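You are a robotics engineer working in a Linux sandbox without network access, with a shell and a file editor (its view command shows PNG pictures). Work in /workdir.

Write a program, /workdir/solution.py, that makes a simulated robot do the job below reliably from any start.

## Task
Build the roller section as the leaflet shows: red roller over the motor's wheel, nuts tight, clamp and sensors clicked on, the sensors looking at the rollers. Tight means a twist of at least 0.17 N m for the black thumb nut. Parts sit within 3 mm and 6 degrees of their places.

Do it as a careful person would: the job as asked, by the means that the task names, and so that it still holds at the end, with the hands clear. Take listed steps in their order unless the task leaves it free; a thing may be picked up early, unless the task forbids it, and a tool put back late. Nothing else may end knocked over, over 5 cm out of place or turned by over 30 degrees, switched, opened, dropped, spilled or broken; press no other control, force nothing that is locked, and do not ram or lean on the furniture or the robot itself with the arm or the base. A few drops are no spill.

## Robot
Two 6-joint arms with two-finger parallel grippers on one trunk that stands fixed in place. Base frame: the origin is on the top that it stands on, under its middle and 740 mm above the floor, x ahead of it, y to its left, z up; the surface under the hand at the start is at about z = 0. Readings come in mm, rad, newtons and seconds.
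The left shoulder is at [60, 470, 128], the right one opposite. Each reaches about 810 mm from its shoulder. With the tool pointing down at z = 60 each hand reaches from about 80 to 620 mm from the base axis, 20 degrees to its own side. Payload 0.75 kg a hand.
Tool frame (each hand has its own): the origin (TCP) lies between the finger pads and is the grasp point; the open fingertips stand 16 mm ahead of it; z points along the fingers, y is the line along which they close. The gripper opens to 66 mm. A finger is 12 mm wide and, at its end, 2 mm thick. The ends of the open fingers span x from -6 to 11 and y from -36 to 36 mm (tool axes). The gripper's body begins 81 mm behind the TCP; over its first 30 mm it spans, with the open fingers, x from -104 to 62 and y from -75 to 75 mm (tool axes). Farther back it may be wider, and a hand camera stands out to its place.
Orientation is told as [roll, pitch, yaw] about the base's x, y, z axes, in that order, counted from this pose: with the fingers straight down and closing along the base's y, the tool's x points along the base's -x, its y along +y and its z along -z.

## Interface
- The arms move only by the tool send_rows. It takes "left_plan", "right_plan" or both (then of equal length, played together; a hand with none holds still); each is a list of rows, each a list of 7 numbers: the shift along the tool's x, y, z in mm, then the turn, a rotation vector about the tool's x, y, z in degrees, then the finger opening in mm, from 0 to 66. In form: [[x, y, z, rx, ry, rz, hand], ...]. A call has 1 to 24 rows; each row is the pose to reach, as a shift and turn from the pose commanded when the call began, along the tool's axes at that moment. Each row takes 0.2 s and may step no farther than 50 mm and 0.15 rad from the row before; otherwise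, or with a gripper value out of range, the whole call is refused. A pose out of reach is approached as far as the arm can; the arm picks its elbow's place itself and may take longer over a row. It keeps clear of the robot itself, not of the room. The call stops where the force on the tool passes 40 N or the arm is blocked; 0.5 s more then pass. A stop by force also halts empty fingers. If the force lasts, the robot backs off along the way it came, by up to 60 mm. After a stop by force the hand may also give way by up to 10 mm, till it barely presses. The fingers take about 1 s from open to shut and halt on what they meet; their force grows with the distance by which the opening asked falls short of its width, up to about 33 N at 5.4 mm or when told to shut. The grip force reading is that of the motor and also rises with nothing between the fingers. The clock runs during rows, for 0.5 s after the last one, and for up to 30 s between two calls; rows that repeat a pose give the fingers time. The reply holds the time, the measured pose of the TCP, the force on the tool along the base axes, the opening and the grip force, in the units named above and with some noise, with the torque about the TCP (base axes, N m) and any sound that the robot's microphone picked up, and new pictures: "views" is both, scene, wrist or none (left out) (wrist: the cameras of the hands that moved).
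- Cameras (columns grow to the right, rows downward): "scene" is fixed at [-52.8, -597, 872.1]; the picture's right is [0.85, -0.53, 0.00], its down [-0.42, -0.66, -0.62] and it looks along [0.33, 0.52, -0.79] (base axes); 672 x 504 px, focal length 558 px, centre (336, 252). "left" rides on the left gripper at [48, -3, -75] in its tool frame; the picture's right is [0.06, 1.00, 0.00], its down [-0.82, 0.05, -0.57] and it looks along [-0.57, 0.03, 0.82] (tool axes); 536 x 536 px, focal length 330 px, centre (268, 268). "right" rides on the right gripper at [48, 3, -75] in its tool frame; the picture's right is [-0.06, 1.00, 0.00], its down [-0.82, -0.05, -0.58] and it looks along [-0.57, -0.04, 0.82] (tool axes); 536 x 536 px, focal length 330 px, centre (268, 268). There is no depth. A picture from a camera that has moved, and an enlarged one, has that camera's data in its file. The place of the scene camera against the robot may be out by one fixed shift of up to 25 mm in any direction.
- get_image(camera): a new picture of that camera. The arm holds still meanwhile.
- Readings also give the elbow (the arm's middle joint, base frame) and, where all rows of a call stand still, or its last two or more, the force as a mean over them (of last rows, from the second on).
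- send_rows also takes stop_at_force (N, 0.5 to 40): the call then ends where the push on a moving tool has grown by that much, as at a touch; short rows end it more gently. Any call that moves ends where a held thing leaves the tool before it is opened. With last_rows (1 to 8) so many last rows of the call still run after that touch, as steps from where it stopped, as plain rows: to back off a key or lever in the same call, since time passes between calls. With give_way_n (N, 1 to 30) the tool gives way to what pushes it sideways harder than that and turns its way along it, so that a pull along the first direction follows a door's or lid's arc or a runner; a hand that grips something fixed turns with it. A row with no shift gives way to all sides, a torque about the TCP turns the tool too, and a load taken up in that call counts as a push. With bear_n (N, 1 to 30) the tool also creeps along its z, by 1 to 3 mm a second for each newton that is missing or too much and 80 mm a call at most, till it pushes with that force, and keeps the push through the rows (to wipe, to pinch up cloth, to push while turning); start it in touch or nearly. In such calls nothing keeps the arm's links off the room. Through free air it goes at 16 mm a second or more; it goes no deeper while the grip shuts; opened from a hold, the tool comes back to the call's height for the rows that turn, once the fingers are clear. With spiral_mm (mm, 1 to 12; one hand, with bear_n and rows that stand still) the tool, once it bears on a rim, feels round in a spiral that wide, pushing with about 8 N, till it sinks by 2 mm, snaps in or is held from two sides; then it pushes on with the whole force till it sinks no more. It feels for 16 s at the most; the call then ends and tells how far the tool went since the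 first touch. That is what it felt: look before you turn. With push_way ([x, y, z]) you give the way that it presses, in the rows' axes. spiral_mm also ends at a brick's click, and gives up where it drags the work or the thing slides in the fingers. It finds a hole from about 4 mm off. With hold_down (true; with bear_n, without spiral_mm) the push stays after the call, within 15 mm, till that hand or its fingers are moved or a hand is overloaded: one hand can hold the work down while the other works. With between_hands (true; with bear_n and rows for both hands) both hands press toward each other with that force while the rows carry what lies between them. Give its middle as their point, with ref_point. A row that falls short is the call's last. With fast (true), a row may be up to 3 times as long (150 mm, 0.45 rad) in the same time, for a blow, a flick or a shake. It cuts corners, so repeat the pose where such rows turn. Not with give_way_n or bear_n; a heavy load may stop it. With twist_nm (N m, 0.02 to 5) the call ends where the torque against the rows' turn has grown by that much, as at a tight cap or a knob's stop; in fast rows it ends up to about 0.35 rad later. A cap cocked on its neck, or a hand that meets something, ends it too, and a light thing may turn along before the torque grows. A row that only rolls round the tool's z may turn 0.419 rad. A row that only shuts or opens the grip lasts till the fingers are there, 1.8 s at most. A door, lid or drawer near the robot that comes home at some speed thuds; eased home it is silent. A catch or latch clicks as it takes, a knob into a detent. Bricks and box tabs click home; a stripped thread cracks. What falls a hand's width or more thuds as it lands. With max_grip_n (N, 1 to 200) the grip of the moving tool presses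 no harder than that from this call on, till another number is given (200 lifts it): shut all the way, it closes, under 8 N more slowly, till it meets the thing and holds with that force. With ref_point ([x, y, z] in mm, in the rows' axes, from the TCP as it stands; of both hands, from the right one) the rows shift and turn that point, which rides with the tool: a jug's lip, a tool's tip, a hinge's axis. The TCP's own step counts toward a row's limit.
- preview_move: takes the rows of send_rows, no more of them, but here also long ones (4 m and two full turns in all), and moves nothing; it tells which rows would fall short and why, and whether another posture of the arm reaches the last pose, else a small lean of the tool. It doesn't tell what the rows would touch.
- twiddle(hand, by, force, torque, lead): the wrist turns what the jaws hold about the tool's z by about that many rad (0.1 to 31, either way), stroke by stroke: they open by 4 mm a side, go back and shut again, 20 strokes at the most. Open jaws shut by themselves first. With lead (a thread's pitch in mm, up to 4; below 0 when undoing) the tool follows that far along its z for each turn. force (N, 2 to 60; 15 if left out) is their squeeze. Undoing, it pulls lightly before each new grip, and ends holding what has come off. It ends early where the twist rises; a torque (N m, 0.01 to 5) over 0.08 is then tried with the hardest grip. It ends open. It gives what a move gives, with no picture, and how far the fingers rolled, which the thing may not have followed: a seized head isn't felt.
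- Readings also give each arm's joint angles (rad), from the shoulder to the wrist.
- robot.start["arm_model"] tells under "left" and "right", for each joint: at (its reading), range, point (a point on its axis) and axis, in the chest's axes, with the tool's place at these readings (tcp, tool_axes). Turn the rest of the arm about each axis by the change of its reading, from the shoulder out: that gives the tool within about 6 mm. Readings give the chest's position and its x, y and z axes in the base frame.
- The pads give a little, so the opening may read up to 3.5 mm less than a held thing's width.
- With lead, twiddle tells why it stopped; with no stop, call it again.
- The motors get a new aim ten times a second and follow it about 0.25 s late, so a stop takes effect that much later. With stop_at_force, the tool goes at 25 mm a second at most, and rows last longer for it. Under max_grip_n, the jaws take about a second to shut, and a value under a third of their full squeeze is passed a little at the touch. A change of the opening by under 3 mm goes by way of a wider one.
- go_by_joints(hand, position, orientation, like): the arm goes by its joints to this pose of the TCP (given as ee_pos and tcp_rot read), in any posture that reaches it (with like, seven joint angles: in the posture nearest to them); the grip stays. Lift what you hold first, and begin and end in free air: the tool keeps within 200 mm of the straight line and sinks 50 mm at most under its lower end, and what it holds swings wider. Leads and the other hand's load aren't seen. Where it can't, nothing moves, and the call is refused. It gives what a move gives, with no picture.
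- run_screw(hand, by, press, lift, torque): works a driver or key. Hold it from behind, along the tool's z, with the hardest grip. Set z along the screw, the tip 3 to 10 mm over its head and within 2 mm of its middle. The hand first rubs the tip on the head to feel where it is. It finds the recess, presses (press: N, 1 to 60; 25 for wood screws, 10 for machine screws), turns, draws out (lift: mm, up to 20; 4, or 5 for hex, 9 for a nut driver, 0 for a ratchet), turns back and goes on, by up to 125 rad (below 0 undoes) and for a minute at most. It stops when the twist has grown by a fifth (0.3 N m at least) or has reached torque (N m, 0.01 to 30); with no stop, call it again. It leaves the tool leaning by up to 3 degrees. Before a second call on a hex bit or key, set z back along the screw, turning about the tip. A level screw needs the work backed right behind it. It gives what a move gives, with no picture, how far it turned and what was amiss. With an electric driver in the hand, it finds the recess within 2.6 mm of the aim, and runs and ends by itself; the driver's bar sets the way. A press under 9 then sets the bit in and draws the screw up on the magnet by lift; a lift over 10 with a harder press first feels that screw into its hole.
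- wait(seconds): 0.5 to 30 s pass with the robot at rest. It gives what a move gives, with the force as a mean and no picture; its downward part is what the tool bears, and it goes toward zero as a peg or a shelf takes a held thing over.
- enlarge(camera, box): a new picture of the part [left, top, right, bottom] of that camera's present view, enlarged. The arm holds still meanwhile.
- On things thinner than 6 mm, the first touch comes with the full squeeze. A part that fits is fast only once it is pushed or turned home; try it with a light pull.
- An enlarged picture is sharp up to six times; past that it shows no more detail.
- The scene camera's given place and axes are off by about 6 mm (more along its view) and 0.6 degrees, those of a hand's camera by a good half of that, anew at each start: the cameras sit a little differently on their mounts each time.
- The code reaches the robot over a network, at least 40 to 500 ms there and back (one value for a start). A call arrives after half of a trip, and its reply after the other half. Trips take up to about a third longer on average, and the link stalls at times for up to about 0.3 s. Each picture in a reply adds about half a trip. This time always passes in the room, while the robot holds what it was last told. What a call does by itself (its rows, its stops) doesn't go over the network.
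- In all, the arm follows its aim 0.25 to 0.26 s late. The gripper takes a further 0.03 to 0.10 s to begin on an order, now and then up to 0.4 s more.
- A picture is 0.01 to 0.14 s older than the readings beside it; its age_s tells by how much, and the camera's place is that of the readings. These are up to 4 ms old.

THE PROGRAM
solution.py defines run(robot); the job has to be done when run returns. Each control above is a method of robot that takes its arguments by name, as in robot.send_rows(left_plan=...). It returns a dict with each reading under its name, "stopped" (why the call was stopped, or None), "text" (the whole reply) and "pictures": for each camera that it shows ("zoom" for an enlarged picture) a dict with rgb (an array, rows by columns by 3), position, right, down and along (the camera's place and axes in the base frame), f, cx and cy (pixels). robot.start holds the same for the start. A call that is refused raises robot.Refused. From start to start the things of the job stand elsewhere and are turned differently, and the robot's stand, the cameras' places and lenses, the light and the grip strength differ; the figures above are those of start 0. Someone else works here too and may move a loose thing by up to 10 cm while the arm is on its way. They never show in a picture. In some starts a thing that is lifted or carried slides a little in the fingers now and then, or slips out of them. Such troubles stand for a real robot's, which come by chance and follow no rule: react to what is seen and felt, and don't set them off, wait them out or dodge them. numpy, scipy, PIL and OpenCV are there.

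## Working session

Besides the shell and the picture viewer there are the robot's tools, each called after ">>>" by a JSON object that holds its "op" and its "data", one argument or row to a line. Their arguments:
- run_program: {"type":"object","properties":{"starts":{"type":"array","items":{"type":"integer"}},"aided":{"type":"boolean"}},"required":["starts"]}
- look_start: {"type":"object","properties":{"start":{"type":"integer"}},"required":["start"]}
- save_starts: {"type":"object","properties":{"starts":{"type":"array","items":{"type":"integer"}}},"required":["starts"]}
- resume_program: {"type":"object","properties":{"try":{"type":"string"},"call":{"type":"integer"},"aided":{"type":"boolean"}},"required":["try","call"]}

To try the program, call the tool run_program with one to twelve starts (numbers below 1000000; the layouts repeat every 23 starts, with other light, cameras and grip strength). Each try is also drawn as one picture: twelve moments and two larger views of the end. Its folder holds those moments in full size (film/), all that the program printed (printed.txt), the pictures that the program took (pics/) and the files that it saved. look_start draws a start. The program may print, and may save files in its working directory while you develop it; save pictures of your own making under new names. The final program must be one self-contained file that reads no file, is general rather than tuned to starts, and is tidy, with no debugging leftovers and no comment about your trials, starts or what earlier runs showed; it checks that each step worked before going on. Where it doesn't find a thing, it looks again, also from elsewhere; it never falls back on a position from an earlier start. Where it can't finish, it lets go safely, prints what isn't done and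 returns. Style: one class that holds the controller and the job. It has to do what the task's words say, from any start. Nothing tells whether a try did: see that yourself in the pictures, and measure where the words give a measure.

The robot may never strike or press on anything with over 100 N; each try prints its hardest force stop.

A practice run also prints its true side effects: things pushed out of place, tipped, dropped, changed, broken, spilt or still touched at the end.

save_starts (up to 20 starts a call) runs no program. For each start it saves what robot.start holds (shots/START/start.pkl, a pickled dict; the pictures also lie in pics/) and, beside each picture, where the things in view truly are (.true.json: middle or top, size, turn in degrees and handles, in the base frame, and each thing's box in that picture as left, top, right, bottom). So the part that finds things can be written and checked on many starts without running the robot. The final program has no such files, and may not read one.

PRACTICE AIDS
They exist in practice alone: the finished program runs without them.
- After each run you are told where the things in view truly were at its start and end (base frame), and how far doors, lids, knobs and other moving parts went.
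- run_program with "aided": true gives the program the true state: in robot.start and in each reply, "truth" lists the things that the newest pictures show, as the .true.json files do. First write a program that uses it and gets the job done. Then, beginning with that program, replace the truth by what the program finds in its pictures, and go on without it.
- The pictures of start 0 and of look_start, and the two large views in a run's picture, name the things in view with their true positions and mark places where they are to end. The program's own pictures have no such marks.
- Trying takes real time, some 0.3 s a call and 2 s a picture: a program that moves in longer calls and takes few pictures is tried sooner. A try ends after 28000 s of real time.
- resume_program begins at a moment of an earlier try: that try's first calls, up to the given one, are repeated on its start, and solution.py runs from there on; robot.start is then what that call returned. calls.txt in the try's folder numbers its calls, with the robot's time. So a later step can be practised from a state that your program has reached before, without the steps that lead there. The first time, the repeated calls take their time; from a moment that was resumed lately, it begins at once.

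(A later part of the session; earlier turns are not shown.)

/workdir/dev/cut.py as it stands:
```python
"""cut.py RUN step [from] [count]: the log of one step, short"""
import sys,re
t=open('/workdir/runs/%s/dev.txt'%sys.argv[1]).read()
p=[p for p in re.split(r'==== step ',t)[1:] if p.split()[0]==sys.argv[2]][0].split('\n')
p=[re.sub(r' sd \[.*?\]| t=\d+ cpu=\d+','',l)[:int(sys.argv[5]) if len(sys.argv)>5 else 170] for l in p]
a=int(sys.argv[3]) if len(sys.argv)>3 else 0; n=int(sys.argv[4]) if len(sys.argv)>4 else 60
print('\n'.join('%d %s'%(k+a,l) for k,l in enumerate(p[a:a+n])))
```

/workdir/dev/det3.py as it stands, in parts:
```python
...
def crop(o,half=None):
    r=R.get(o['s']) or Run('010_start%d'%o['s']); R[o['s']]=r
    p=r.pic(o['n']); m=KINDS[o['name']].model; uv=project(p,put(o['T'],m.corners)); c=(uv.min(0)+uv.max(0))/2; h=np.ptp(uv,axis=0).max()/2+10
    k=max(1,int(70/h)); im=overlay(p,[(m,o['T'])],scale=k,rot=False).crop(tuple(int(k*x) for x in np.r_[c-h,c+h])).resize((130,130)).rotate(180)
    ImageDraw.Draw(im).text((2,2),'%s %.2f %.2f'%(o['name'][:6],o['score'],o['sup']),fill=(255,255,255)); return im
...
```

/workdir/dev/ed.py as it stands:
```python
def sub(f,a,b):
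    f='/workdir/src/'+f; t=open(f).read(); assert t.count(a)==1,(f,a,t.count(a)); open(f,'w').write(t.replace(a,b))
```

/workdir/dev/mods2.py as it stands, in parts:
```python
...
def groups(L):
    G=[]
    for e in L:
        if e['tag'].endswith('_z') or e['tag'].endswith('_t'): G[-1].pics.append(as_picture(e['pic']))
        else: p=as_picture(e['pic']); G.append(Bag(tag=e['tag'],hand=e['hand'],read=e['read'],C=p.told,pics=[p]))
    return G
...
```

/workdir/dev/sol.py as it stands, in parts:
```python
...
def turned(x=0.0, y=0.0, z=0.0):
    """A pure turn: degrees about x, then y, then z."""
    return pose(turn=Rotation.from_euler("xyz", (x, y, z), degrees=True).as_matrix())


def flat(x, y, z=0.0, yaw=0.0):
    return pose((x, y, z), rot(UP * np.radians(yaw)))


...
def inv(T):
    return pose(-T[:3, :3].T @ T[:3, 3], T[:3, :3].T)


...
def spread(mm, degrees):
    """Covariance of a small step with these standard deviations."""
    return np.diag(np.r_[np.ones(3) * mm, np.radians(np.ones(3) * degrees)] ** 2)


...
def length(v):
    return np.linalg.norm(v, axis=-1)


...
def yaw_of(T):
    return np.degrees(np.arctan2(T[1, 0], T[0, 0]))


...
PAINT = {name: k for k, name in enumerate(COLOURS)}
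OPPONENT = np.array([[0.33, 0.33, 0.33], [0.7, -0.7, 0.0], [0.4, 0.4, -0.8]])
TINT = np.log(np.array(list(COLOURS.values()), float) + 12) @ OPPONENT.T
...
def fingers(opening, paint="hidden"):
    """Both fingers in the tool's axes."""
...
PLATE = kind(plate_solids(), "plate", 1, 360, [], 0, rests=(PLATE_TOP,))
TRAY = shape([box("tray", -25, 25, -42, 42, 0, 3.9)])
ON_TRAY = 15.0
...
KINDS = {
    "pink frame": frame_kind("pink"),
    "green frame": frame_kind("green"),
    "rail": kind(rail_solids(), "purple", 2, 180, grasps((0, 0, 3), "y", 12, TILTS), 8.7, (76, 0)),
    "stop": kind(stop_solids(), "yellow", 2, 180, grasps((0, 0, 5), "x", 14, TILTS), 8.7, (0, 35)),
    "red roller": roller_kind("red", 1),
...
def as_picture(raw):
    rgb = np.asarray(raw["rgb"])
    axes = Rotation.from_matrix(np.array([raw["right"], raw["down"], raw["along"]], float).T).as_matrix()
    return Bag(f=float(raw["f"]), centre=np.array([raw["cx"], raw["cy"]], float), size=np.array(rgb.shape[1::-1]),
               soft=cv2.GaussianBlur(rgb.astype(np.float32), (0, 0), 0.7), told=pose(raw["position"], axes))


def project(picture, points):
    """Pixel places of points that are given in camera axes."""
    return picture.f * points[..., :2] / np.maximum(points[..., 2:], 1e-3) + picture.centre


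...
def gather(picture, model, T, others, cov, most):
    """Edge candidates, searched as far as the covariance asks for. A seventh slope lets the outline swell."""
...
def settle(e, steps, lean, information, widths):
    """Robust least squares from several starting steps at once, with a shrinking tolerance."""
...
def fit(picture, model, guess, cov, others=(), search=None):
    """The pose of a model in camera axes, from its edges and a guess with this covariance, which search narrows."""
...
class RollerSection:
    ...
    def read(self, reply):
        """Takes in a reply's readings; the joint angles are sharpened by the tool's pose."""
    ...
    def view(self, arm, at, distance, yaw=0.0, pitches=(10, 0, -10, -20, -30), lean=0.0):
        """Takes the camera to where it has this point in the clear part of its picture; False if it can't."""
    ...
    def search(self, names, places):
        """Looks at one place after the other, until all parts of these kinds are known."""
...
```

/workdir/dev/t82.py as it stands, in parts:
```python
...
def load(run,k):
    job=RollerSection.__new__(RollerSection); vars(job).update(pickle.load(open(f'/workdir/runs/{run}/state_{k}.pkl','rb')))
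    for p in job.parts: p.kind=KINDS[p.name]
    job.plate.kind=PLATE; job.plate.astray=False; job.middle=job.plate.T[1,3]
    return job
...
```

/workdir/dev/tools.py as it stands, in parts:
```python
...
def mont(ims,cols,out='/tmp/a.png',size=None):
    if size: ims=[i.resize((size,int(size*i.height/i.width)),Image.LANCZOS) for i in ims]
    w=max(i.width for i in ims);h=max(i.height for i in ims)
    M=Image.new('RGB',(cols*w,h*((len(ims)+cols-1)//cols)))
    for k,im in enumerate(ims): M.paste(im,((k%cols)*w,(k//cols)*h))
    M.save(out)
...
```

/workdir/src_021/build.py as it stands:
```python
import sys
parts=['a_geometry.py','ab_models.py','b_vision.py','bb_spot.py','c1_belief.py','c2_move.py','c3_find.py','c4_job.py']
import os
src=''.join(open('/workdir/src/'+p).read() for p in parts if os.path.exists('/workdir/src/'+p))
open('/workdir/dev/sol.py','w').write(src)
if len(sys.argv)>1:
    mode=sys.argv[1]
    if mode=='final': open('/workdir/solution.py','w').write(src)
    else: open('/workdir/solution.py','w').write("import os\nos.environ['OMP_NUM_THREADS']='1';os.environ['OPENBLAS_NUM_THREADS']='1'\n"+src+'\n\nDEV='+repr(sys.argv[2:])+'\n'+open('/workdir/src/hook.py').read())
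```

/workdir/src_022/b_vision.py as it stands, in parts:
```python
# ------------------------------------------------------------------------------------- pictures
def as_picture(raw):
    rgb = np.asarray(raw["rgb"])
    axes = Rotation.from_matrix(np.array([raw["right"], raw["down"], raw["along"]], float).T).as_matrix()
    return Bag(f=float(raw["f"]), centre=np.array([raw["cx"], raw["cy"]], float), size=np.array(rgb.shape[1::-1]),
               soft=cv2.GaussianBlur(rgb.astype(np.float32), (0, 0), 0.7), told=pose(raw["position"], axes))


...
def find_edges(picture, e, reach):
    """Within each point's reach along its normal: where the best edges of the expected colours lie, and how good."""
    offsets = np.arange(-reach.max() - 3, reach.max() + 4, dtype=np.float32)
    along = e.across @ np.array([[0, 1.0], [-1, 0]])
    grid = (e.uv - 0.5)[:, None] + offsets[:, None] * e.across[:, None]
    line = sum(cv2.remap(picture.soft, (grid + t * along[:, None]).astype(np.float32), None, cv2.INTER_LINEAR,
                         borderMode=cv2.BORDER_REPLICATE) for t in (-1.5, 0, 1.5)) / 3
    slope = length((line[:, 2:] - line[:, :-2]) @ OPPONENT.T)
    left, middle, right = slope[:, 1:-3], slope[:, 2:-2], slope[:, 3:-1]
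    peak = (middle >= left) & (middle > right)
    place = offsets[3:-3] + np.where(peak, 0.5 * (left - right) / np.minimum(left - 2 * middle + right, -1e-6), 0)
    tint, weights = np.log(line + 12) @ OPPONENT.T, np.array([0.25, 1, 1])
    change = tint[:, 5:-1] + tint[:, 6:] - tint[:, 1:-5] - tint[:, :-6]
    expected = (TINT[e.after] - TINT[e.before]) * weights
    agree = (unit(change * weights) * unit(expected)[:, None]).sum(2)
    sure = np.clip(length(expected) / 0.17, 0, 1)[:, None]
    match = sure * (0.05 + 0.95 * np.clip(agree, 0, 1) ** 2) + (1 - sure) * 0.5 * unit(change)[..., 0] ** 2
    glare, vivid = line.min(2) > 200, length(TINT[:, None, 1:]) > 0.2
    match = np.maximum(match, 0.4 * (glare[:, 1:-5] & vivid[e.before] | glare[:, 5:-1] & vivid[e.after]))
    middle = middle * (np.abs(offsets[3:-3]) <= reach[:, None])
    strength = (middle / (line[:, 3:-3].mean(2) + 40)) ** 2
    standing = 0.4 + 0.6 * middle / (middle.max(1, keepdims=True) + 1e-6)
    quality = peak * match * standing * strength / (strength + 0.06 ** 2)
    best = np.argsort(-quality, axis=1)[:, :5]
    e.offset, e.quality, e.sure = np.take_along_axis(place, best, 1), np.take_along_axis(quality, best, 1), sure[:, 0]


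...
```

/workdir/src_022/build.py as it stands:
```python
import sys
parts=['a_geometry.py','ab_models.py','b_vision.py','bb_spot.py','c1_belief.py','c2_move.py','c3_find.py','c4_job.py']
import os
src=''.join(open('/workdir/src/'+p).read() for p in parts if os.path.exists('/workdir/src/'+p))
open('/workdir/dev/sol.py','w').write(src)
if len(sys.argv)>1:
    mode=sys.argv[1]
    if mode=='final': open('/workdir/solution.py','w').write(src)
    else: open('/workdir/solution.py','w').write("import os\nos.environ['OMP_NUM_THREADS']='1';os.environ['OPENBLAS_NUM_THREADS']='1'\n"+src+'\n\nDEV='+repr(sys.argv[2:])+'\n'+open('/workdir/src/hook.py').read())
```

```bash
cd /workdir/dev; cat > t96.py <<'E'
import re,glob,sys
for d in sorted(glob.glob('/workdir/runs/%s*/dev.txt'%sys.argv[1])):
    t=open(d).read()
    for p in re.split(r' tighten ',t)[1:]:
        p=re.split(r' inspect |!!',p)[0]
        r=re.findall(r'roll ([\d.]+) twist (-?[\d.]+) tool \[(\S+) (\S+) (\S+).*? w ([\d.]+)',p)
        if not r: continue
        s=[]; 
        for a,w,x,y,z,wd in r:
            if a=='0.09': s.append([round(float(w)*100)])
            elif s and float(a)>1.4 and len(s[-1])==1: s[-1].append(round(float(w)*100))
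        if not s: continue
        early=[max(x) for x in s[:20]]
        print(d.split('/')[3][-2:],len(s),'early max',max(early),'med',sorted(early)[len(early)//2],'|',' '.join('/'.join(map(str,x)) for x in s[20:32]))
E
python t96.py 022
```

```text
70 26 early max 16 med 12 | 10/6 6/2 10/6 12/43 48 38
70 26 early max 13 med 6 | 7/6 2/2 5/-2 8/50 35 32
70 25 early max 17 med 12 | 7/10 8/12 5/15 4/46 27/0
77 26 early max 17 med 11 | 8/4 7/6 13/6 5/41 30 30
77 26 early max 15 med 8 | 10/12 5/15 11/8 13/47 25/57 33
77 26 early max 14 med 11 | 8/9 13/13 8/8 15/40 42 46
77 26 early max 10 med 6 | 5/2 0/10 -2/4 6/37 37 44
79 26 early max 11 med 7 | 12/3 6/3 10/12 4/45 52 47
79 27 early max 14 med 9 | 4/6 3/3 8/6 12/6 14/47 52 55
79 26 early max 15 med 11 | 0/4 12/1 4/10 14/68 59 57
79 25 early max 17 med 12 | 8/11 5/14 3/13 1/30 27/20
79 2 early max 35 med 35 | 
79 1 early max 28 med 28 | 
79 1 early max 29 med 29 | 
79 5 early max 32 med 30 | 
79 1 early max 25 med 25 | 
83 26 early max 16 med 12 | 7/6 8/10 15/9 10/45 43 45
83 26 early max 12 med 8 | 7/1 11/10 3/8 8/46 39 39
83 28 early max 15 med 11 | 4/9 4/4 7/12 2/20 17/1 24/35 26/32 27/40
83 26 early max 18 med 10 | 8/2 -1/3 8/6 8/45 41 45
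84 27 early max 16 med 13 | 12/2 7/9 8/7 15/23 14/23 30/37 30
84 26 early max 19 med 8 | 6/11 2/8 2/5 4/39 32 34
84 29 early max 17 med 9 | 10/3 3/11 10/6 10/16 19/32 22/19 26/32 30 28
84 6 early max 37 med 35 | 
84 26 early max 21 med 14 | 19/10 12/15 10/8 14/37 45 47
85 26 early max 14 med 8 | 7/10 14/6 7/13 8/56 43 45
85 26 early max 13 med 8 | 11/2 -1/11 -3/5 8/55 45 43
85 26 early max 17 med 11 | 10/3 4/14 2/10 6/47 48 50
85 26 early max 13 med 6 | 8/2 10/10 3/12 0/61 41 39
86 27 early max 13 med 9 | 8/8 6/0 0/4 8/23 61 55 54
86 26 early max 15 med 10 | 15/11 11/9 8/6 7/64 57 54
86 26 early max 18 med 11 | 6/5 3/13 14/13 9/54 59 58
86 26 early max 13 med 6 | 1/6 4/2 5/6 2/48 46 47
87 26 early max 12 med 8 | 7/9 8/6 9/11 8/42 34 33
87 26 early max 15 med 12 | 0/1 8/1 8/5 5/45 41 48
87 26 early max 17 med 10 | 8/6 3/3 5/10 2/46 41 43
87 25 early max 14 med 10 | 4/6 3/10 7/12 5/35 23
87 12 early max 63 med 26 | 
88 26 early max 15 med 10 | 8/8 5/8 11/5 8/43 32 41
88 26 early max 11 med 8 | 14/8 4/5 7/10 9/37 38 38
88 26 early max 20 med 8 | 8/5 6/7 9/8 10/7 18/6 25/-2
89 26 early max 14 med 9 | 8/3 8/8 6/10 3/34 37 33
89 28 early max 15 med 9 | 5/11 2/0 2/5 7/23 19/22 27/12 40 37
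89 28 early max 13 med 7 | 3/4 4/8 1/0 3/41 9/14 15/28 21/31 23/30
89 26 early max 16 med 11 | -1/0 8/8 13/16 9/37 38 45
90 26 early max 14 med 10 | 4/9 3/8 6/8 8/50 48 46
90 26 early max 15 med 10 | 15/8 6/9 7/11 11/62 48 59
90 26 early max 16 med 11 | 3/8 7/6 10/6 10/62 50 50
90 26 early max 14 med 6 | 1/6 0/11 -3/12 10/64 52 52
```

```bash
cd /workdir/dev; cat t86.py; ls -la /tmp/steel.pkl
```

```text
"""dataset of steel roller fits with labels"""
from tools import *
import re
out=[]
for d in sorted(glob.glob('/workdir/runs/02[0-2]*')):
    name=d.split('/')[-1]; s=int(name.split('start')[1]); r=Run(name); t=open(d+'/dev.txt').read()
    tr=[T for n,T in truth(s) if n=='steel roller']; red=[T for n,T in truth(s) if n=='red roller']
    if len(tr)<5 : continue
    picks=[(int(m[1]),np.array([float(x) for x in m[2].split()])) for m in re.finditer(r'#(\d+) t=\d+ cpu=\d+ pick \w+ steel roller[^\n]*at \[(.*?)\][^\n]*\n(?:   [^\n]*\n)*?   #(\d+) fingers 0',t)]
    picks=[(int(m[3]),np.array([float(x) for x in m[2].split()])) for m in re.finditer(r'#(\d+) t=\d+ cpu=\d+ pick \w+ steel roller[^\n]*at \[(.*?)\][^\n]*\n(?:   [^\n]*\n)*?   #(\d+) fingers 0',t)]
    end=min([n for n,p in picks if min(length(p[:2]-T[:2,3]) for T in tr)>22]+[1e9]+[int(x) for x in re.findall(r'#(\d+) send_rows: stopped',t) if int(x)>min([n for n,p in picks]+[1e9])])
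    if s==90: end=1061
    seen=set(); npos=nneg=0
    for m in r.meas:
        n=m['n'][0]
        if m['name']!='steel roller' or m['wide'] or n>=end-8: continue
        G=m['camera']@m['guess']; W=m['camera']@m['T']
        if m['held']=='steel roller' and length((m['mount']@m['guess'])[:3,3])<40: label='held'
        elif G[2,3]>40: label='seated'
        else:
            there=[T for T in tr if not any(k<=n and length(p[:2]-T[:2,3])<22 for k,p in picks)]
            dist=min([length(W[:2,3]-T[:2,3]) for T in there]+[1e9]); 
            ang=abs(wrap(yaw_of(W)-yaw_of(tr[0]),180))
            label='pos' if dist<12 and ang<6 else 'neg' if dist>30 else None
        key=(n,tuple((G[:3,3]/15).round()))
        if label is None or key in seen: continue
        seen.add(key)
        out.append(dict(run=name,n=n,label=label,guess=m['guess'],S=m['S'],camera=m['camera'],mount=m['mount'],width=m['width'],things=m['things'],plate=m['plate'],support=m['support'],count=m['count'],T=m['T'],raw=r.raw[n],file=r.files[n]))
pickle.dump(out,open('/tmp/steel.pkl','wb'))
import collections
print(collections.Counter((o['label'],o['guess'][2,3]<230) for o in out))
for lab in ('pos','neg','held','seated'):
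    for near in (True,False):
        v=[o['support'] for o in out if o['label']==lab and (o['guess'][2,3]<230)==near and o['count']>8]
        if v: print(lab,near,len(v),np.percentile(v,[0,1,5,25,50,75,95,99,100]))
-rw-r--r-- 1 agent agent 15801396 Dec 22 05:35 /tmp/steel.pkl
```

```bash
cd /workdir/dev; cat > t97.py <<'E'
from tools import *
import sol,random
from multiprocessing import Pool
D=pickle.load(open('/tmp/steel.pkl','rb')); random.seed(0)
grp=lambda o:(o['label'],bool(o['guess'][2,3]<230))
sel=[]
for g in {grp(o) for o in D}:
    if g[0] not in('pos','neg'): continue
    x=sorted([o for o in D if grp(o)==g],key=lambda o:o['support']*(1 if g[0]=='pos' else -1))
    sel+=[dict(o,hard=True) for o in x[:70]]+[dict(o,hard=False) for o in random.sample(x,min(len(x),70))]
K=KINDS['steel roller']
def setup(o):
    r=dict(o['raw']); r['rgb']=np.array(Image.open(o['file']).convert('RGB')); p=as_picture(r); view=inv(o['camera'])
    sc=[(fingers(round(o['width']*2)/2),inv(o['mount'])),(PLATE.model,view@o['plate'])]
    L=[(n,T) for n,T,mo,me in o['things'] if not me]
    sc+=[(KINDS[n].model,view@T) for n,T in L]
    for n,T in L+[('roller',o['camera']@o['guess'])]:
        if 'roller' in n and -2<T[2,3]-ON_TRAY<6: sc.append((TRAY,view@flat(*T[:2,3],0,yaw_of(T@turned(z=90))-90)))
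    return p,sc
def ev(o):
    p,sc=setup(o); out=[]
    for c in VAR:
        sol.TINT[PAINT['tray']]=np.log(np.array([c,c,c+2.])+12)@OPPONENT.T
        f=fit(p,K.model,o['guess'],o['S'],sc); out.append((f.support*(f.count>8),length((f.T-o['T'])[:3,3])))
    return out
VAR=[60,80,100,120]
if __name__=='__main__':
    with Pool(2) as P: O=np.array(P.map(ev,sel,chunksize=8))
    pickle.dump((sel,O),open('/tmp/steel_ev.pkl','wb'))
    for g in sorted({grp(o) for o in sel}):
        for hard in (True,False):
            i=[k for k,o in enumerate(sel) if grp(o)==g and o['hard']==hard]
            print(g,hard,len(i))
            for j,c in enumerate(VAR): print('   ',c,np.percentile(O[i,j,0],[0,5,25,50,75,95,100]),'shift',np.percentile(O[i,j,1],[50,95]))
E
time python t97.py
```

```text
('neg', False) True 70
    60 [0.   0.17 0.33 0.43 0.48 0.55 0.58] shift [0.19 3.83]
    80 [0.   0.   0.31 0.41 0.47 0.54 0.58] shift [0.19 3.83]
    100 [0.   0.   0.2  0.38 0.45 0.53 0.55] shift [0.22 3.83]
    120 [0.   0.   0.06 0.31 0.45 0.53 0.55] shift [0.34 4.14]
('neg', False) False 70
    60 [0.   0.   0.02 0.14 0.26 0.43 0.51] shift [0.08 5.13]
    80 [0.   0.   0.01 0.14 0.24 0.43 0.51] shift [0.13 5.27]
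    100 [0.   0.   0.01 0.14 0.23 0.44 0.51] shift [0.19 5.15]
    120 [0.   0.   0.01 0.08 0.2  0.41 0.51] shift [0.4  6.93]
('neg', True) True 70
    60 [0.11 0.14 0.19 0.22 0.23 0.66 0.75] shift [0.   4.47]
    80 [0.09 0.12 0.18 0.21 0.23 0.67 0.75] shift [0.26 9.64]
    100 [0.08 0.1  0.15 0.18 0.21 0.65 0.75] shift [0.55 9.69]
    120 [0.06 0.08 0.12 0.16 0.19 0.67 0.74] shift [1.21 9.9 ]
('neg', True) False 70
    60 [0.   0.01 0.03 0.13 0.21 0.26 0.75] shift [0.   1.19]
    80 [0.   0.01 0.04 0.13 0.21 0.24 0.75] shift [0.16 2.15]
    100 [0.   0.01 0.04 0.12 0.18 0.22 0.75] shift [0.47 9.47]
    120 [0.   0.01 0.06 0.11 0.17 0.23 0.74] shift [0.95 9.31]
('pos', False) True 70
    60 [0.13 0.22 0.3  0.33 0.38 0.43 0.5 ] shift [0.01 0.65]
    80 [0.19 0.21 0.29 0.33 0.38 0.43 0.5 ] shift [0.06 0.9 ]
    100 [0.1  0.21 0.29 0.33 0.38 0.45 0.5 ] shift [0.07 2.76]
    120 [0.07 0.19 0.29 0.33 0.38 0.45 0.5 ] shift [0.06 4.42]
('pos', False) False 70
    60 [0.25 0.32 0.42 0.5  0.7  0.84 0.9 ] shift [0.   0.41]
    80 [0.25 0.32 0.44 0.55 0.7  0.8  0.86] shift [0.07 0.41]
    100 [0.22 0.32 0.44 0.57 0.68 0.77 0.82] shift [0.08 0.47]
    120 [0.   0.31 0.43 0.58 0.66 0.75 0.8 ] shift [0.07 0.48]
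('pos', True) True 70
    60 [0.29 0.37 0.44 0.46 0.48 0.48 0.5 ] shift [0.   0.14]
    80 [0.29 0.4  0.44 0.47 0.49 0.5  0.52] shift [0.07 0.66]
    100 [0.29 0.38 0.42 0.47 0.49 0.53 0.57] shift [0.08 0.91]
    120 [0.29 0.31 0.36 0.41 0.45 0.5  0.61] shift [0.1  0.94]
('pos', True) False 70
    60 [0.42 0.47 0.55 0.66 0.76 0.86 0.92] shift [0.   0.09]
    80 [0.42 0.47 0.54 0.66 0.74 0.83 0.9 ] shift [0.02 0.11]
    100 [0.4  0.45 0.53 0.64 0.73 0.8  0.87] shift [0.03 0.13]
    120 [0.33 0.41 0.47 0.6  0.71 0.77 0.83] shift [0.04 0.18]
real	1m42.992s
user	3m8.956s
sys	0m0.659s
```

```bash
cd /workdir/dev; cat > t98.py <<'E'
from t97 import *
hard=[o for o in sel if grp(o)==('pos',True) and o['hard']]
ims=[]; used={}
for o in hard:
    if used.get(o['run'],0)>=2 or len(ims)>=12: continue
    used[o['run']]=used.get(o['run'],0)+1
    p,sc=setup(o); e=gather(p,K.model,o['T'],sc,block_diag(spread(.2,.1),1),6)
    move,normal,total=settle(e,np.zeros((1,7)),np.zeros(7),block_diag(np.linalg.inv(spread(.2,.1)),1),[0.5,0,0])
    c=project(p,o['T'][:3,3]); h=50*p.f/o['T'][2,3]; s=190/h
    im=Image.open(o['file']).convert('RGB').crop([int(v) for v in (*(c-h),*(c+h))]).resize((380,380),Image.BICUBIC); d=ImageDraw.Draw(im)
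    for uv,t,su in zip((e.uv-(c-h).astype(int))*s,total,e.sure):
        r=0.7+su; d.ellipse([uv[0]-r,uv[1]-r,uv[0]+r,uv[1]+r],fill=(0,255,0) if t>0.2 else (255,255,0) if t>0.08 else (255,0,0))
    d.text((2,2),'%s %d %.2f'%(o['run'][-2:],o['n'],o['support']),fill=(255,255,0)); ims.append(im)
mont(ims,4)
E
python t98.py
```

```text
(no output)
```

View /tmp/a.png

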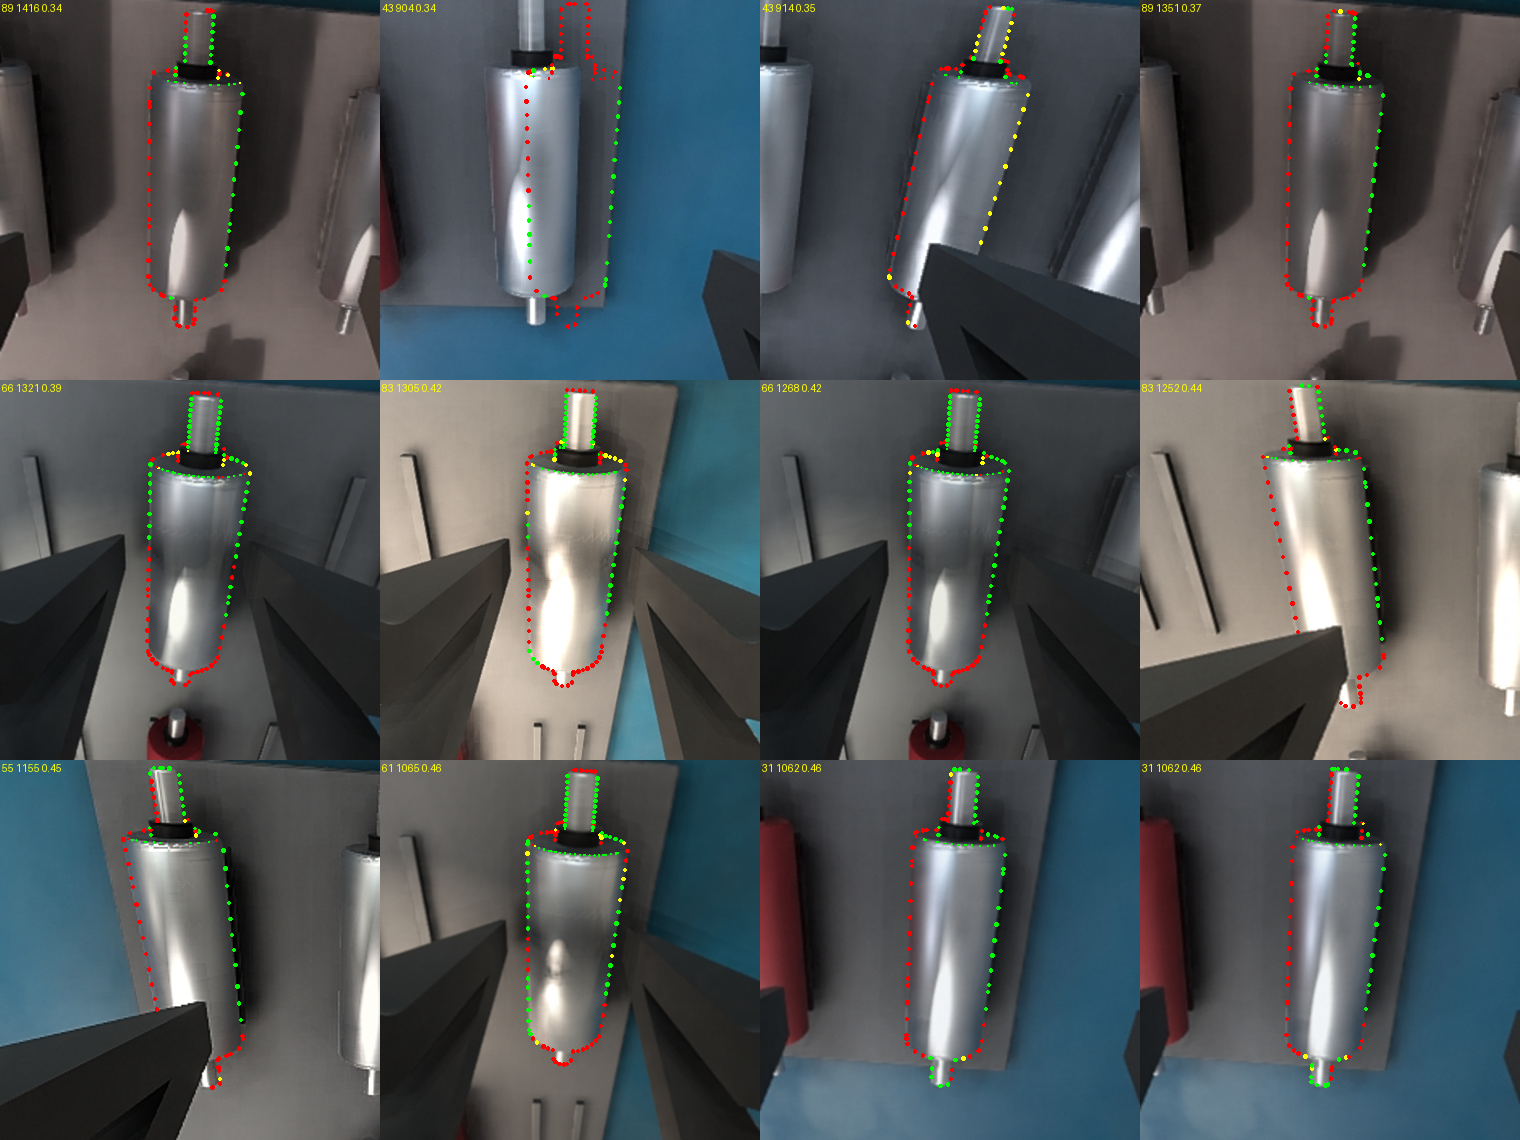

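```bash
cd /workdir/dev; cat > /tmp/e4.py <<'E'
from ed import sub
sub('b_vision.py','''    sure = np.clip(length(expected) / 0.17, 0, 1)[:, None]
''','''    mirrors = np.isin([e.before, e.after], (PAINT["steel"], PAINT["tray"])).all(0)  # either may be the lighter one
    agree = np.maximum(agree, -FLIP[0] * agree * mirrors[:, None])
    sure = np.clip(length(expected) / 0.17, 0, 1)[:, None]
''')
sub('b_vision.py','def as_picture(raw):','FLIP = [0.8]\ndef as_picture(raw):')
E
PYTHONPATH=/workdir/dev python /tmp/e4.py; cd ../src; python build.py; cd ../dev; sed -e "s/sol.TINT\[PAINT\['tray'\]\]=np.log(np.array(\[c,c,c+2.\])+12)@OPPONENT.T/sol.FLIP[0]=c[0]; sol.TINT[PAINT['tray']]=np.log(np.array([c[1],c[1],c[1]+2.])+12)@OPPONENT.T/; s/^VAR=.*/VAR=[(0,60),(0.7,60),(1,60),(0.85,75)]/" t97.py > t99.py; time python t99.py
```

```text
('neg', False) True 70
    (0, 60) [0.   0.17 0.33 0.43 0.48 0.55 0.58] shift [0.19 3.83]
    (0.7, 60) [0.   0.17 0.33 0.43 0.48 0.55 0.59] shift [0.22 3.83]
    (1, 60) [0.   0.18 0.29 0.41 0.48 0.55 0.59] shift [0.63 4.39]
    (0.85, 75) [0.   0.06 0.29 0.42 0.48 0.54 0.57] shift [0.24 4.14]
('neg', False) False 70
    (0, 60) [0.   0.   0.02 0.1  0.24 0.35 0.39] shift [0.04 4.7 ]
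    (0.7, 60) [0.   0.   0.02 0.11 0.24 0.37 0.4 ] shift [0.26 7.2 ]
    (1, 60) [0.   0.   0.02 0.11 0.26 0.39 0.49] shift [0.4  5.75]
    (0.85, 75) [0.   0.   0.01 0.11 0.23 0.36 0.39] shift [0.36 6.32]
('neg', True) True 70
    (0, 60) [0.11 0.14 0.19 0.22 0.23 0.66 0.75] shift [0.   4.47]
    (0.7, 60) [0.11 0.14 0.21 0.23 0.26 0.66 0.75] shift [0.52 5.74]
    (1, 60) [0.11 0.14 0.2  0.24 0.28 0.66 0.75] shift [0.87 7.63]
    (0.85, 75) [0.11 0.13 0.19 0.23 0.25 0.67 0.75] shift [0.76 6.87]
('neg', True) False 70
    (0, 60) [0.   0.01 0.04 0.15 0.22 0.25 0.73] shift [0.  1.6]
    (0.7, 60) [0.   0.01 0.08 0.17 0.23 0.28 0.73] shift [0.51 5.96]
    (1, 60) [0.   0.01 0.09 0.16 0.24 0.29 0.74] shift [0.79 6.93]
    (0.85, 75) [0.   0.01 0.08 0.15 0.22 0.29 0.72] shift [0.73 6.86]
('pos', False) True 70
    (0, 60) [0.13 0.22 0.3  0.33 0.38 0.43 0.5 ] shift [0.01 0.65]
    (0.7, 60) [0.16 0.24 0.3  0.33 0.39 0.45 0.5 ] shift [0.06 2.76]
    (1, 60) [0.2  0.24 0.3  0.33 0.39 0.48 0.54] shift [0.07 2.33]
    (0.85, 75) [0.14 0.24 0.3  0.33 0.39 0.45 0.5 ] shift [0.07 2.33]
('pos', False) False 70
    (0, 60) [0.   0.3  0.42 0.51 0.71 0.86 0.93] shift [0.   0.11]
    (0.7, 60) [0.   0.3  0.44 0.55 0.71 0.86 0.93] shift [0.02 0.36]
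    (1, 60) [0.   0.29 0.44 0.58 0.71 0.85 0.93] shift [0.02 0.41]
    (0.85, 75) [0.   0.3  0.44 0.57 0.7  0.83 0.91] shift [0.03 0.35]
('pos', True) True 70
    (0, 60) [0.29 0.37 0.44 0.46 0.48 0.48 0.5 ] shift [0.   0.14]
    (0.7, 60) [0.29 0.46 0.49 0.51 0.54 0.57 0.61] shift [0.09 1.  ]
    (1, 60) [0.29 0.48 0.51 0.53 0.56 0.6  0.7 ] shift [0.14 1.07]
    (0.85, 75) [0.29 0.45 0.49 0.51 0.54 0.58 0.65] shift [0.12 1.01]
('pos', True) False 70
    (0, 60) [0.39 0.47 0.58 0.66 0.77 0.87 0.88] shift [0.   0.24]
    (0.7, 60) [0.42 0.5  0.59 0.67 0.77 0.87 0.88] shift [0.02 0.5 ]
    (1, 60) [0.42 0.51 0.6  0.67 0.77 0.87 0.89] shift [0.03 0.51]
    (0.85, 75) [0.42 0.49 0.58 0.66 0.76 0.85 0.88] shift [0.03 0.43]
real	1m38.695s
user	3m7.724s
sys	0m0.485s
```

```bash
cd /workdir/dev; cat > /tmp/e5.py <<'E'
from ed import sub
sub('b_vision.py','FLIP = [0.8]\n','')
sub('b_vision.py','''    agree = np.maximum(agree, -FLIP[0] * agree * mirrors[:, None])
''','''    agree[mirrors] = np.abs(agree[mirrors])
''')
E
PYTHONPATH=/workdir/dev python /tmp/e5.py; python cut.py 022_start86 0 0 400 150 | grep -v "pic \|servo" | head -90
```

```text
0 0 motor call 61
1 #61 fetch motor 
2 #61 relays  
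3 #61 pick right motor cost 6.01 [163.11 -244.89 25.00 | 0.00 0.00 88.99] w 24 at [ 163.25 -236.89    0.  ] aside 0 RELAY
11    #70 fingers 0 -> 23.0 33.0
13    picked True
14 #71 set_down right 
17 #74 release right
18 #76 pick left motor cost 1.90 [165.20 -13.63 25.00 | 0.00 0.00 -89.88] w 24 at [165.17   0.37   0.  ] aside 0 
26    #88 fingers 0 -> 23.0 33.2
28    picked True
29 #89 insert left  
33    held in plate [-78.99 -2.55 26.43 | -1.09 1.53 0.81] F [1.9, -2.7, -3.7] w 23.0
37    held in plate [-75.84 0.22 11.84 | 0.01 0.05 0.18] F [0.9, -2.2, -1.1] w 23.0
39 #97 dip left 8.497501728430887
40 #98 dip left 5.227608435649241
44    held in plate [-75.54 0.64 5.96 | -0.03 0.37 0.31] F [-4.6, 7.2, 2.1] w 23.0
45 #100 dip left -3.3019991452500506
46 #101 dip left -2.9200469214936
47 #102 dip left -2.5490438462469456
51    held in plate [-73.74 1.73 7.33 | 0.13 -0.14 0.26] F [4.9, -10.3, -1.4] w 23.0
56    held in plate [-75.34 0.37 8.52 | -0.43 0.51 -0.15] F [-3.6, 5.3, -4.3] w 23.0
58 #110 dip left 8.023386853792708
59 #111 dip left 5.459211030692508
63    held in plate [-75.25 0.79 6.13 | -0.57 0.75 -0.32] F [-0.5, 2.0, 2.7] w 23.0
64 #113 dip left -3.3931078479753074
68    held in plate [-75.21 0.83 8.00 | -0.47 0.68 -0.29] F [2.3, -3.7, -2.6] w 23.0
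73    held in plate [-75.97 0.28 8.82 | -0.54 0.83 -0.16] F [1.5, -3.6, -2.0] w 23.0
75 #137 dip left 7.72565317898367
76 #138 dip left 5.645066303882395
80    held in plate [-76.33 0.15 6.13 | 0.12 -0.04 0.08] F [-5.9, 8.3, -2.0] w 23.0
81 #140 dip left -2.8989195135191403
85    held in plate [-74.81 0.83 9.50 | 0.35 -0.44 0.04] F [-1.5, 0.6, -1.9] w 23.0
87 #145 dip left 8.423186956305859
88 #146 dip left 5.751636382105293
92    held in plate [-75.14 0.80 6.27 | 0.26 0.09 0.08] F [-3.2, 4.1, -0.1] w 23.0
93 #148 dip left -2.78868328580315
97    held in plate [-74.15 0.76 8.71 | 0.36 -0.25 0.02] F [3.9, -7.8, -2.0] w 23.0
99 #152 dip left 8.60804396636723
100 #153 dip left 5.789992204462944
104    held in plate [-76.09 1.22 6.25 | 0.48 0.57 -0.00] F [-2.8, 4.9, 0.9] w 23.0
105 #155 dip left -3.1467559646970074
109    held in plate [-74.59 2.52 11.73 | 0.99 -0.14 -0.07] F [1.3, -1.5, -1.8] w 23.0
114    held in plate [-75.01 0.09 8.61 | 0.22 0.17 -0.11] F [-3.3, 6.4, -3.5] w 23.0
116 #168 dip left 7.907119009577979
120    held in plate [-76.61 -1.36 1.57 | -0.44 1.10 0.37] F [1.3, -2.0, -0.7] w 23.0
121 #170 push_home left   
122 #171 press left 6
126    held in plate [-76.47 -0.69 1.45 | -0.13 0.92 0.18] F [4.0, -7.7, 3.9] w 23.0
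130    held in plate [-76.34 0.26 8.38 | 0.03 0.24 -0.00] F [1.1, -3.2, -2.3] w 23.0
132 #184 dip left 8.22617453661588
133 #185 dip left 5.878057227143184
137    held in plate [-75.37 0.83 6.28 | -0.04 0.48 0.21] F [1.3, -2.9, 2.8] w 23.0
138 #187 dip left -3.0563118274391154
142    held in plate [-73.58 1.48 10.04 | 0.24 -0.11 0.21] F [2.3, -3.5, -2.5] w 23.0
147    held in plate [-76.56 0.31 8.96 | -0.21 0.82 0.00] F [-0.4, 0.6, -1.7] w 23.0
149 #214 dip left 8.152006173061931
150 #215 dip left 5.962137929800509
154    held in plate [-76.11 0.49 6.48 | -0.35 1.30 -0.02] F [-1.1, 2.4, 1.2] w 23.0
155 #217 dip left -3.430851550412906
159    held in plate [-74.71 1.55 11.48 | 0.08 0.70 -0.06] F [-0.4, 1.9, -2.9] w 23.0
161 #226 dip left 8.145473083784921
162 #227 dip left 6.163258882842289
166    held in plate [-73.77 0.13 6.55 | -0.73 1.19 -0.01] F [-4.2, 6.1, -0.5] w 23.0
167 #229 dip left -3.286820836533229
171    held in plate [-72.12 0.52 10.79 | -0.56 0.46 -0.03] F [-1.7, 1.1, -2.7] w 23.0
176    held in plate [-75.72 1.22 9.26 | 0.69 -0.46 0.03] F [0.8, -3.2, -2.7] w 23.0
178 #236 dip left 8.763829894364125
179 #237 dip left 5.462450165555978
183    held in plate [-75.95 1.21 6.11 | 0.51 0.01 0.20] F [-4.4, 8.1, -1.3] w 23.0
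184 #239 dip left -2.899183647344638
188    held in plate [-74.42 1.65 9.97 | 0.66 -0.38 0.26] F [0.3, -1.6, -1.4] w 23.0
193    held in plate [-74.37 -0.36 8.22 | 0.04 -0.15 0.09] F [1.3, -3.3, -2.6] w 23.0
195 #244 dip left 7.723836537041368
196 #245 dip left 4.809920724029137
200    held in plate [-74.92 -0.65 5.31 | -0.26 -0.37 0.07] F [-2.2, 4.6, -0.9] w 23.0
201 #247 dip left -3.946334562645358
205    held in plate [-73.02 -0.27 10.14 | -0.05 -1.26 0.09] F [1.7, -3.2, -2.7] w 23.0
210    held in plate [-76.21 -0.46 8.53 | -0.19 -0.33 -0.12] F [-0.4, 1.9, -4.1] w 23.0
212 #252 dip left 8.033793544964215
213 #253 dip left 3.831247235817532
217    held in plate [-75.27 -0.34 4.45 | -0.46 -1.75 -0.07] F [-0.6, 1.5, 1.0] w 23.0
218 #255 dip left -5.7698050176954
222    held in plate [-73.67 0.15 9.26 | -0.22 -2.60 -0.11] F [0.2, -0.1, -3.4] w 23.0
224 #264 dip left 8.45689514854881
225 #265 dip left 5.997590353991271
229    held in plate [-74.23 0.74 6.65 | -1.19 -0.29 -0.00] F [-3.4, 5.3, -1.0] w 23.0
230   !! insert: the motor doesn't go onto its seat
231   !!! mount RuntimeError the motor doesn't go onto its seat
232 #267 recover
```

```bash
cd /workdir/dev; python - <<'E'
import re,glob,numpy as np
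for d in sorted(glob.glob('/workdir/runs/02[0-2]*/dev.txt')):
    t=open(d).read()
    p=[p for p in re.split(r'==== step ',t)[1:] if p.split()[0]=='0'][0]
    o=[]
    for m in re.finditer(r'press left 6|press right 6',p):
        h=re.search(r'held in plate \[(\S+) (\S+) (\S+) \| (\S+) (\S+) (\S+)\]',p[m.end():])
        v=[float(x) for x in h.groups()]; o.append('(%.1f %.1f z%.1f p%.1f max%.1f)'%(v[0]+76,v[1],v[2],v[4],v[2]+abs(np.radians(v[4]))*40))
    dips=len(re.findall(r'dip \w+ [789]\.',p)); fin=re.search(r'motor True .*mounted (.*)',t)
    print(d.split('/')[3][-2:],dips,' '.join(o),'|',fin and fin[1],re.findall(r'!!! mount RuntimeError (.*)',p))
E
```

```text
26 17 (-0.4 -0.2 z2.2 p0.8 max2.7) (-0.7 -0.2 z2.2 p0.8 max2.7) (0.6 -0.1 z0.3 p-0.8 max0.9) | [-0.03 -0.37 0.66 | -0.10 -0.39 0.46] ["the left arm didn't get there: stopped in row 10 (left hand): the held thing left the tool; the commanded pose is now the measured one", "the motor doesn't go onto its seat"]
31 12 (-1.2 -1.3 z1.7 p0.5 max2.1) (-0.3 -1.2 z1.2 p0.3 max1.4) | [-0.22 -0.58 0.77 | 0.02 -0.24 -0.20] []
32 51 (-1.0 -0.4 z2.0 p0.6 max2.4) (-0.3 -0.2 z1.9 p0.5 max2.3) (-0.8 -0.1 z1.9 p0.6 max2.4) (0.2 0.2 z1.9 p0.7 max2.4) (-0.6 -0.4 z2.0 p0.7 max2.5) (-1.0 -0.4 z2.2 p0.9 max2.8) (-0.5 -0.0 z1.9 p0.7 max2.5) (0.1 0.3 z2.0 p0.7 max2.4) (-1.0 -0.4 z1.9 p0.7 max2.4) (-1.1 -0.6 z1.9 p0.7 max2.4) (-1.0 -0.7 z1.9 p0.6 max2.3) (-0.5 -0.6 z1.5 p0.3 max1.7) (-0.2 0.1 z2.0 p0.9 max2.6) | None ["the motor doesn't go onto its seat", "the motor doesn't go onto its seat", "the motor doesn't go onto its seat", "the left arm didn't get there: stopped in row 10 (left hand): the held thing left the tool; the commanded pose is now the measured one", "the motor doesn't go onto its seat"]
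33 7 (0.1 0.3 z1.6 p0.4 max1.9) (-0.5 -0.2 z1.2 p0.2 max1.3) | [-0.75 -0.17 1.08 | -0.42 0.20 -0.16] []
34 1 (0.5 0.5 z1.3 p0.1 max1.4) | [0.82 0.48 0.55 | -0.32 -0.17 0.10] []
35 64 (-0.6 0.1 z1.7 p0.6 max2.1) (0.2 -0.7 z1.8 p0.6 max2.2) (-0.8 -0.4 z1.9 p0.6 max2.3) (-0.2 -0.0 z1.9 p0.5 max2.2) (-0.5 -0.2 z1.8 p0.6 max2.2) (-0.3 0.2 z1.8 p0.7 max2.3) (0.0 -0.1 z1.9 p0.6 max2.3) (0.1 0.0 z1.9 p0.6 max2.3) (-0.3 -0.1 z1.8 p0.5 max2.2) (-0.8 -0.1 z1.9 p0.6 max2.3) (-1.1 -0.9 z1.8 p0.6 max2.2) (-0.5 0.2 z1.9 p0.5 max2.3) (-0.2 0.2 z1.9 p0.6 max2.3) (-0.9 -0.4 z1.9 p0.6 max2.4) (-1.3 -1.1 z1.9 p0.6 max2.3) (0.2 0.0 z1.8 p0.5 max2.2) | None ["the motor doesn't go onto its seat", "the motor doesn't go onto its seat", "the motor doesn't go onto its seat", "the motor doesn't go onto its seat", "the motor doesn't go onto its seat"]
36 1 (0.7 0.2 z1.4 p0.3 max1.6) | [0.96 -0.10 0.35 | -0.30 -0.17 0.06] []
37 6 (-0.3 -0.2 z1.0 p-0.3 max1.2) | [-0.21 -0.07 0.53 | 0.05 -1.03 -0.29] []
39 1 (-0.4 -0.1 z1.3 p0.1 max1.4) | [-0.56 -0.28 1.16 | -0.14 0.16 0.22] []
40 62 (-0.4 -0.3 z1.9 p0.7 max2.4) (-0.7 0.0 z2.0 p0.7 max2.5) (-0.2 -0.1 z1.9 p0.7 max2.4) (0.1 0.0 z2.0 p0.7 max2.5) (0.1 -0.1 z2.0 p0.7 max2.5) (-0.6 -0.1 z2.0 p0.7 max2.5) (-0.1 -0.1 z2.0 p0.8 max2.5) (-1.1 -0.3 z2.0 p0.7 max2.5) (-0.2 0.1 z2.1 p0.8 max2.6) (0.2 0.1 z2.0 p0.8 max2.6) (0.2 0.1 z2.0 p0.9 max2.7) | None ["the motor doesn't go onto its seat", "the motor doesn't go onto its seat", "the motor doesn't go onto its seat", "the motor doesn't go onto its seat", "the motor doesn't go onto its seat"]
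43 1 (-0.2 -0.5 z1.3 p0.2 max1.5) | [0.33 -0.57 0.27 | -0.45 -0.34 -0.10] []
45 9 (-0.8 -0.7 z1.3 p0.2 max1.5) | [-0.43 -0.27 0.08 | -0.02 -0.06 0.13] []
54 1 (1.1 0.6 z0.2 p-0.3 max0.4) | [0.72 0.10 -0.05 | -0.56 -0.11 0.39] []
55 1 (0.2 0.3 z0.4 p0.0 max0.5) | [0.35 -0.16 -0.14 | -0.42 -0.15 0.45] []
56 1 (0.2 -0.6 z0.4 p0.3 max0.6) | [0.24 -0.55 0.08 | -0.14 0.13 -0.53] []
58 1 (-0.2 -1.0 z0.2 p0.1 max0.3) | [-0.14 -0.82 -0.32 | 0.15 -0.16 0.21] []
59 1 (-0.2 -0.8 z0.4 p0.0 max0.4) | [0.03 -0.41 -0.24 | 0.26 -0.31 -0.14] []
61 1 (0.3 -0.7 z0.4 p-0.0 max0.4) | [0.21 -0.52 -0.34 | 0.01 -0.27 -0.19] []
63 1 (0.7 -0.5 z0.3 p-0.1 max0.3) | [0.51 -0.42 -0.09 | 0.11 -0.15 -0.31] []
64 1 (1.0 0.3 z0.3 p-0.1 max0.3) | [0.71 0.28 -0.23 | -0.30 -0.15 -0.02] []
65 1 (0.5 -0.1 z0.5 p-0.0 max0.5) | [0.53 -0.12 0.01 | -0.07 -0.22 -0.24] ["the right arm didn't get there: out of reach", "the right arm didn't get there: out of reach"]
66 5 (0.3 -0.2 z0.7 p0.3 max0.9) | [0.28 0.07 -0.01 | -0.18 -0.24 -0.28] []
67 2 (-0.3 -1.2 z0.9 p1.5 max2.0) | [-1.25 -0.70 0.62 | -0.04 0.50 -0.32] []
68 0 (0.7 0.2 z0.5 p0.0 max0.5) | [0.70 0.40 0.18 | -0.03 -0.33 -0.06] []
70 0 (0.9 -0.7 z-0.0 p-0.7 max0.4) | [0.38 -0.03 -0.13 | 0.54 0.31 -0.02] []
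77 1 (0.3 -0.4 z0.3 p-0.1 max0.3) | [0.07 0.15 -0.43 | 0.26 0.04 -0.57] []
79 1 (0.7 -0.4 z0.3 p-0.0 max0.3) | [0.53 -0.08 -0.38 | 0.16 0.30 -0.23] []
83 1 (-0.4 -1.1 z0.0 p-0.2 max0.1) | [-0.56 -0.55 -0.32 | 0.37 0.23 -0.50] []
84 1 (-0.5 -0.1 z0.2 p0.0 max0.2) | [-0.42 0.07 -0.44 | 0.24 -0.03 -0.76] []
85 1 (0.7 -0.1 z0.5 p-0.1 max0.5) | [0.65 0.35 -0.27 | 0.44 -0.04 -0.11] []
86 14 (-0.5 -0.7 z1.4 p0.9 max2.1) (0.5 0.7 z0.1 p0.2 max0.3) | [0.49 0.76 -0.23 | 0.32 -0.17 -0.46] ["the motor doesn't go onto its seat"]
87 0 (0.1 0.3 z0.5 p-0.1 max0.5) | [0.19 0.53 -0.38 | 0.11 -0.27 -0.26] []
88 2 (0.2 -0.1 z0.3 p0.0 max0.3) | [0.08 0.28 -0.43 | 0.15 0.14 -0.32] []
89 14 (-0.6 -1.4 z1.6 p1.2 max2.4) (-0.5 -0.3 z1.2 p0.8 max1.7) (-1.2 -0.4 z1.1 p0.8 max1.7) (-0.2 0.6 z-0.1 p0.4 max0.2) | [0.13 0.70 -0.27 | 0.24 -0.06 -0.35] ["the motor doesn't go onto its seat"]
90 1 (0.8 -0.2 z0.4 p-0.2 max0.6) | [0.52 -0.19 -0.53 | 0.16 0.08 -0.12] []
91 1 (-0.5 -0.8 z0.6 p0.1 max0.6) | [-0.33 -0.50 -0.59 | 0.16 -0.31 -0.41] []
```

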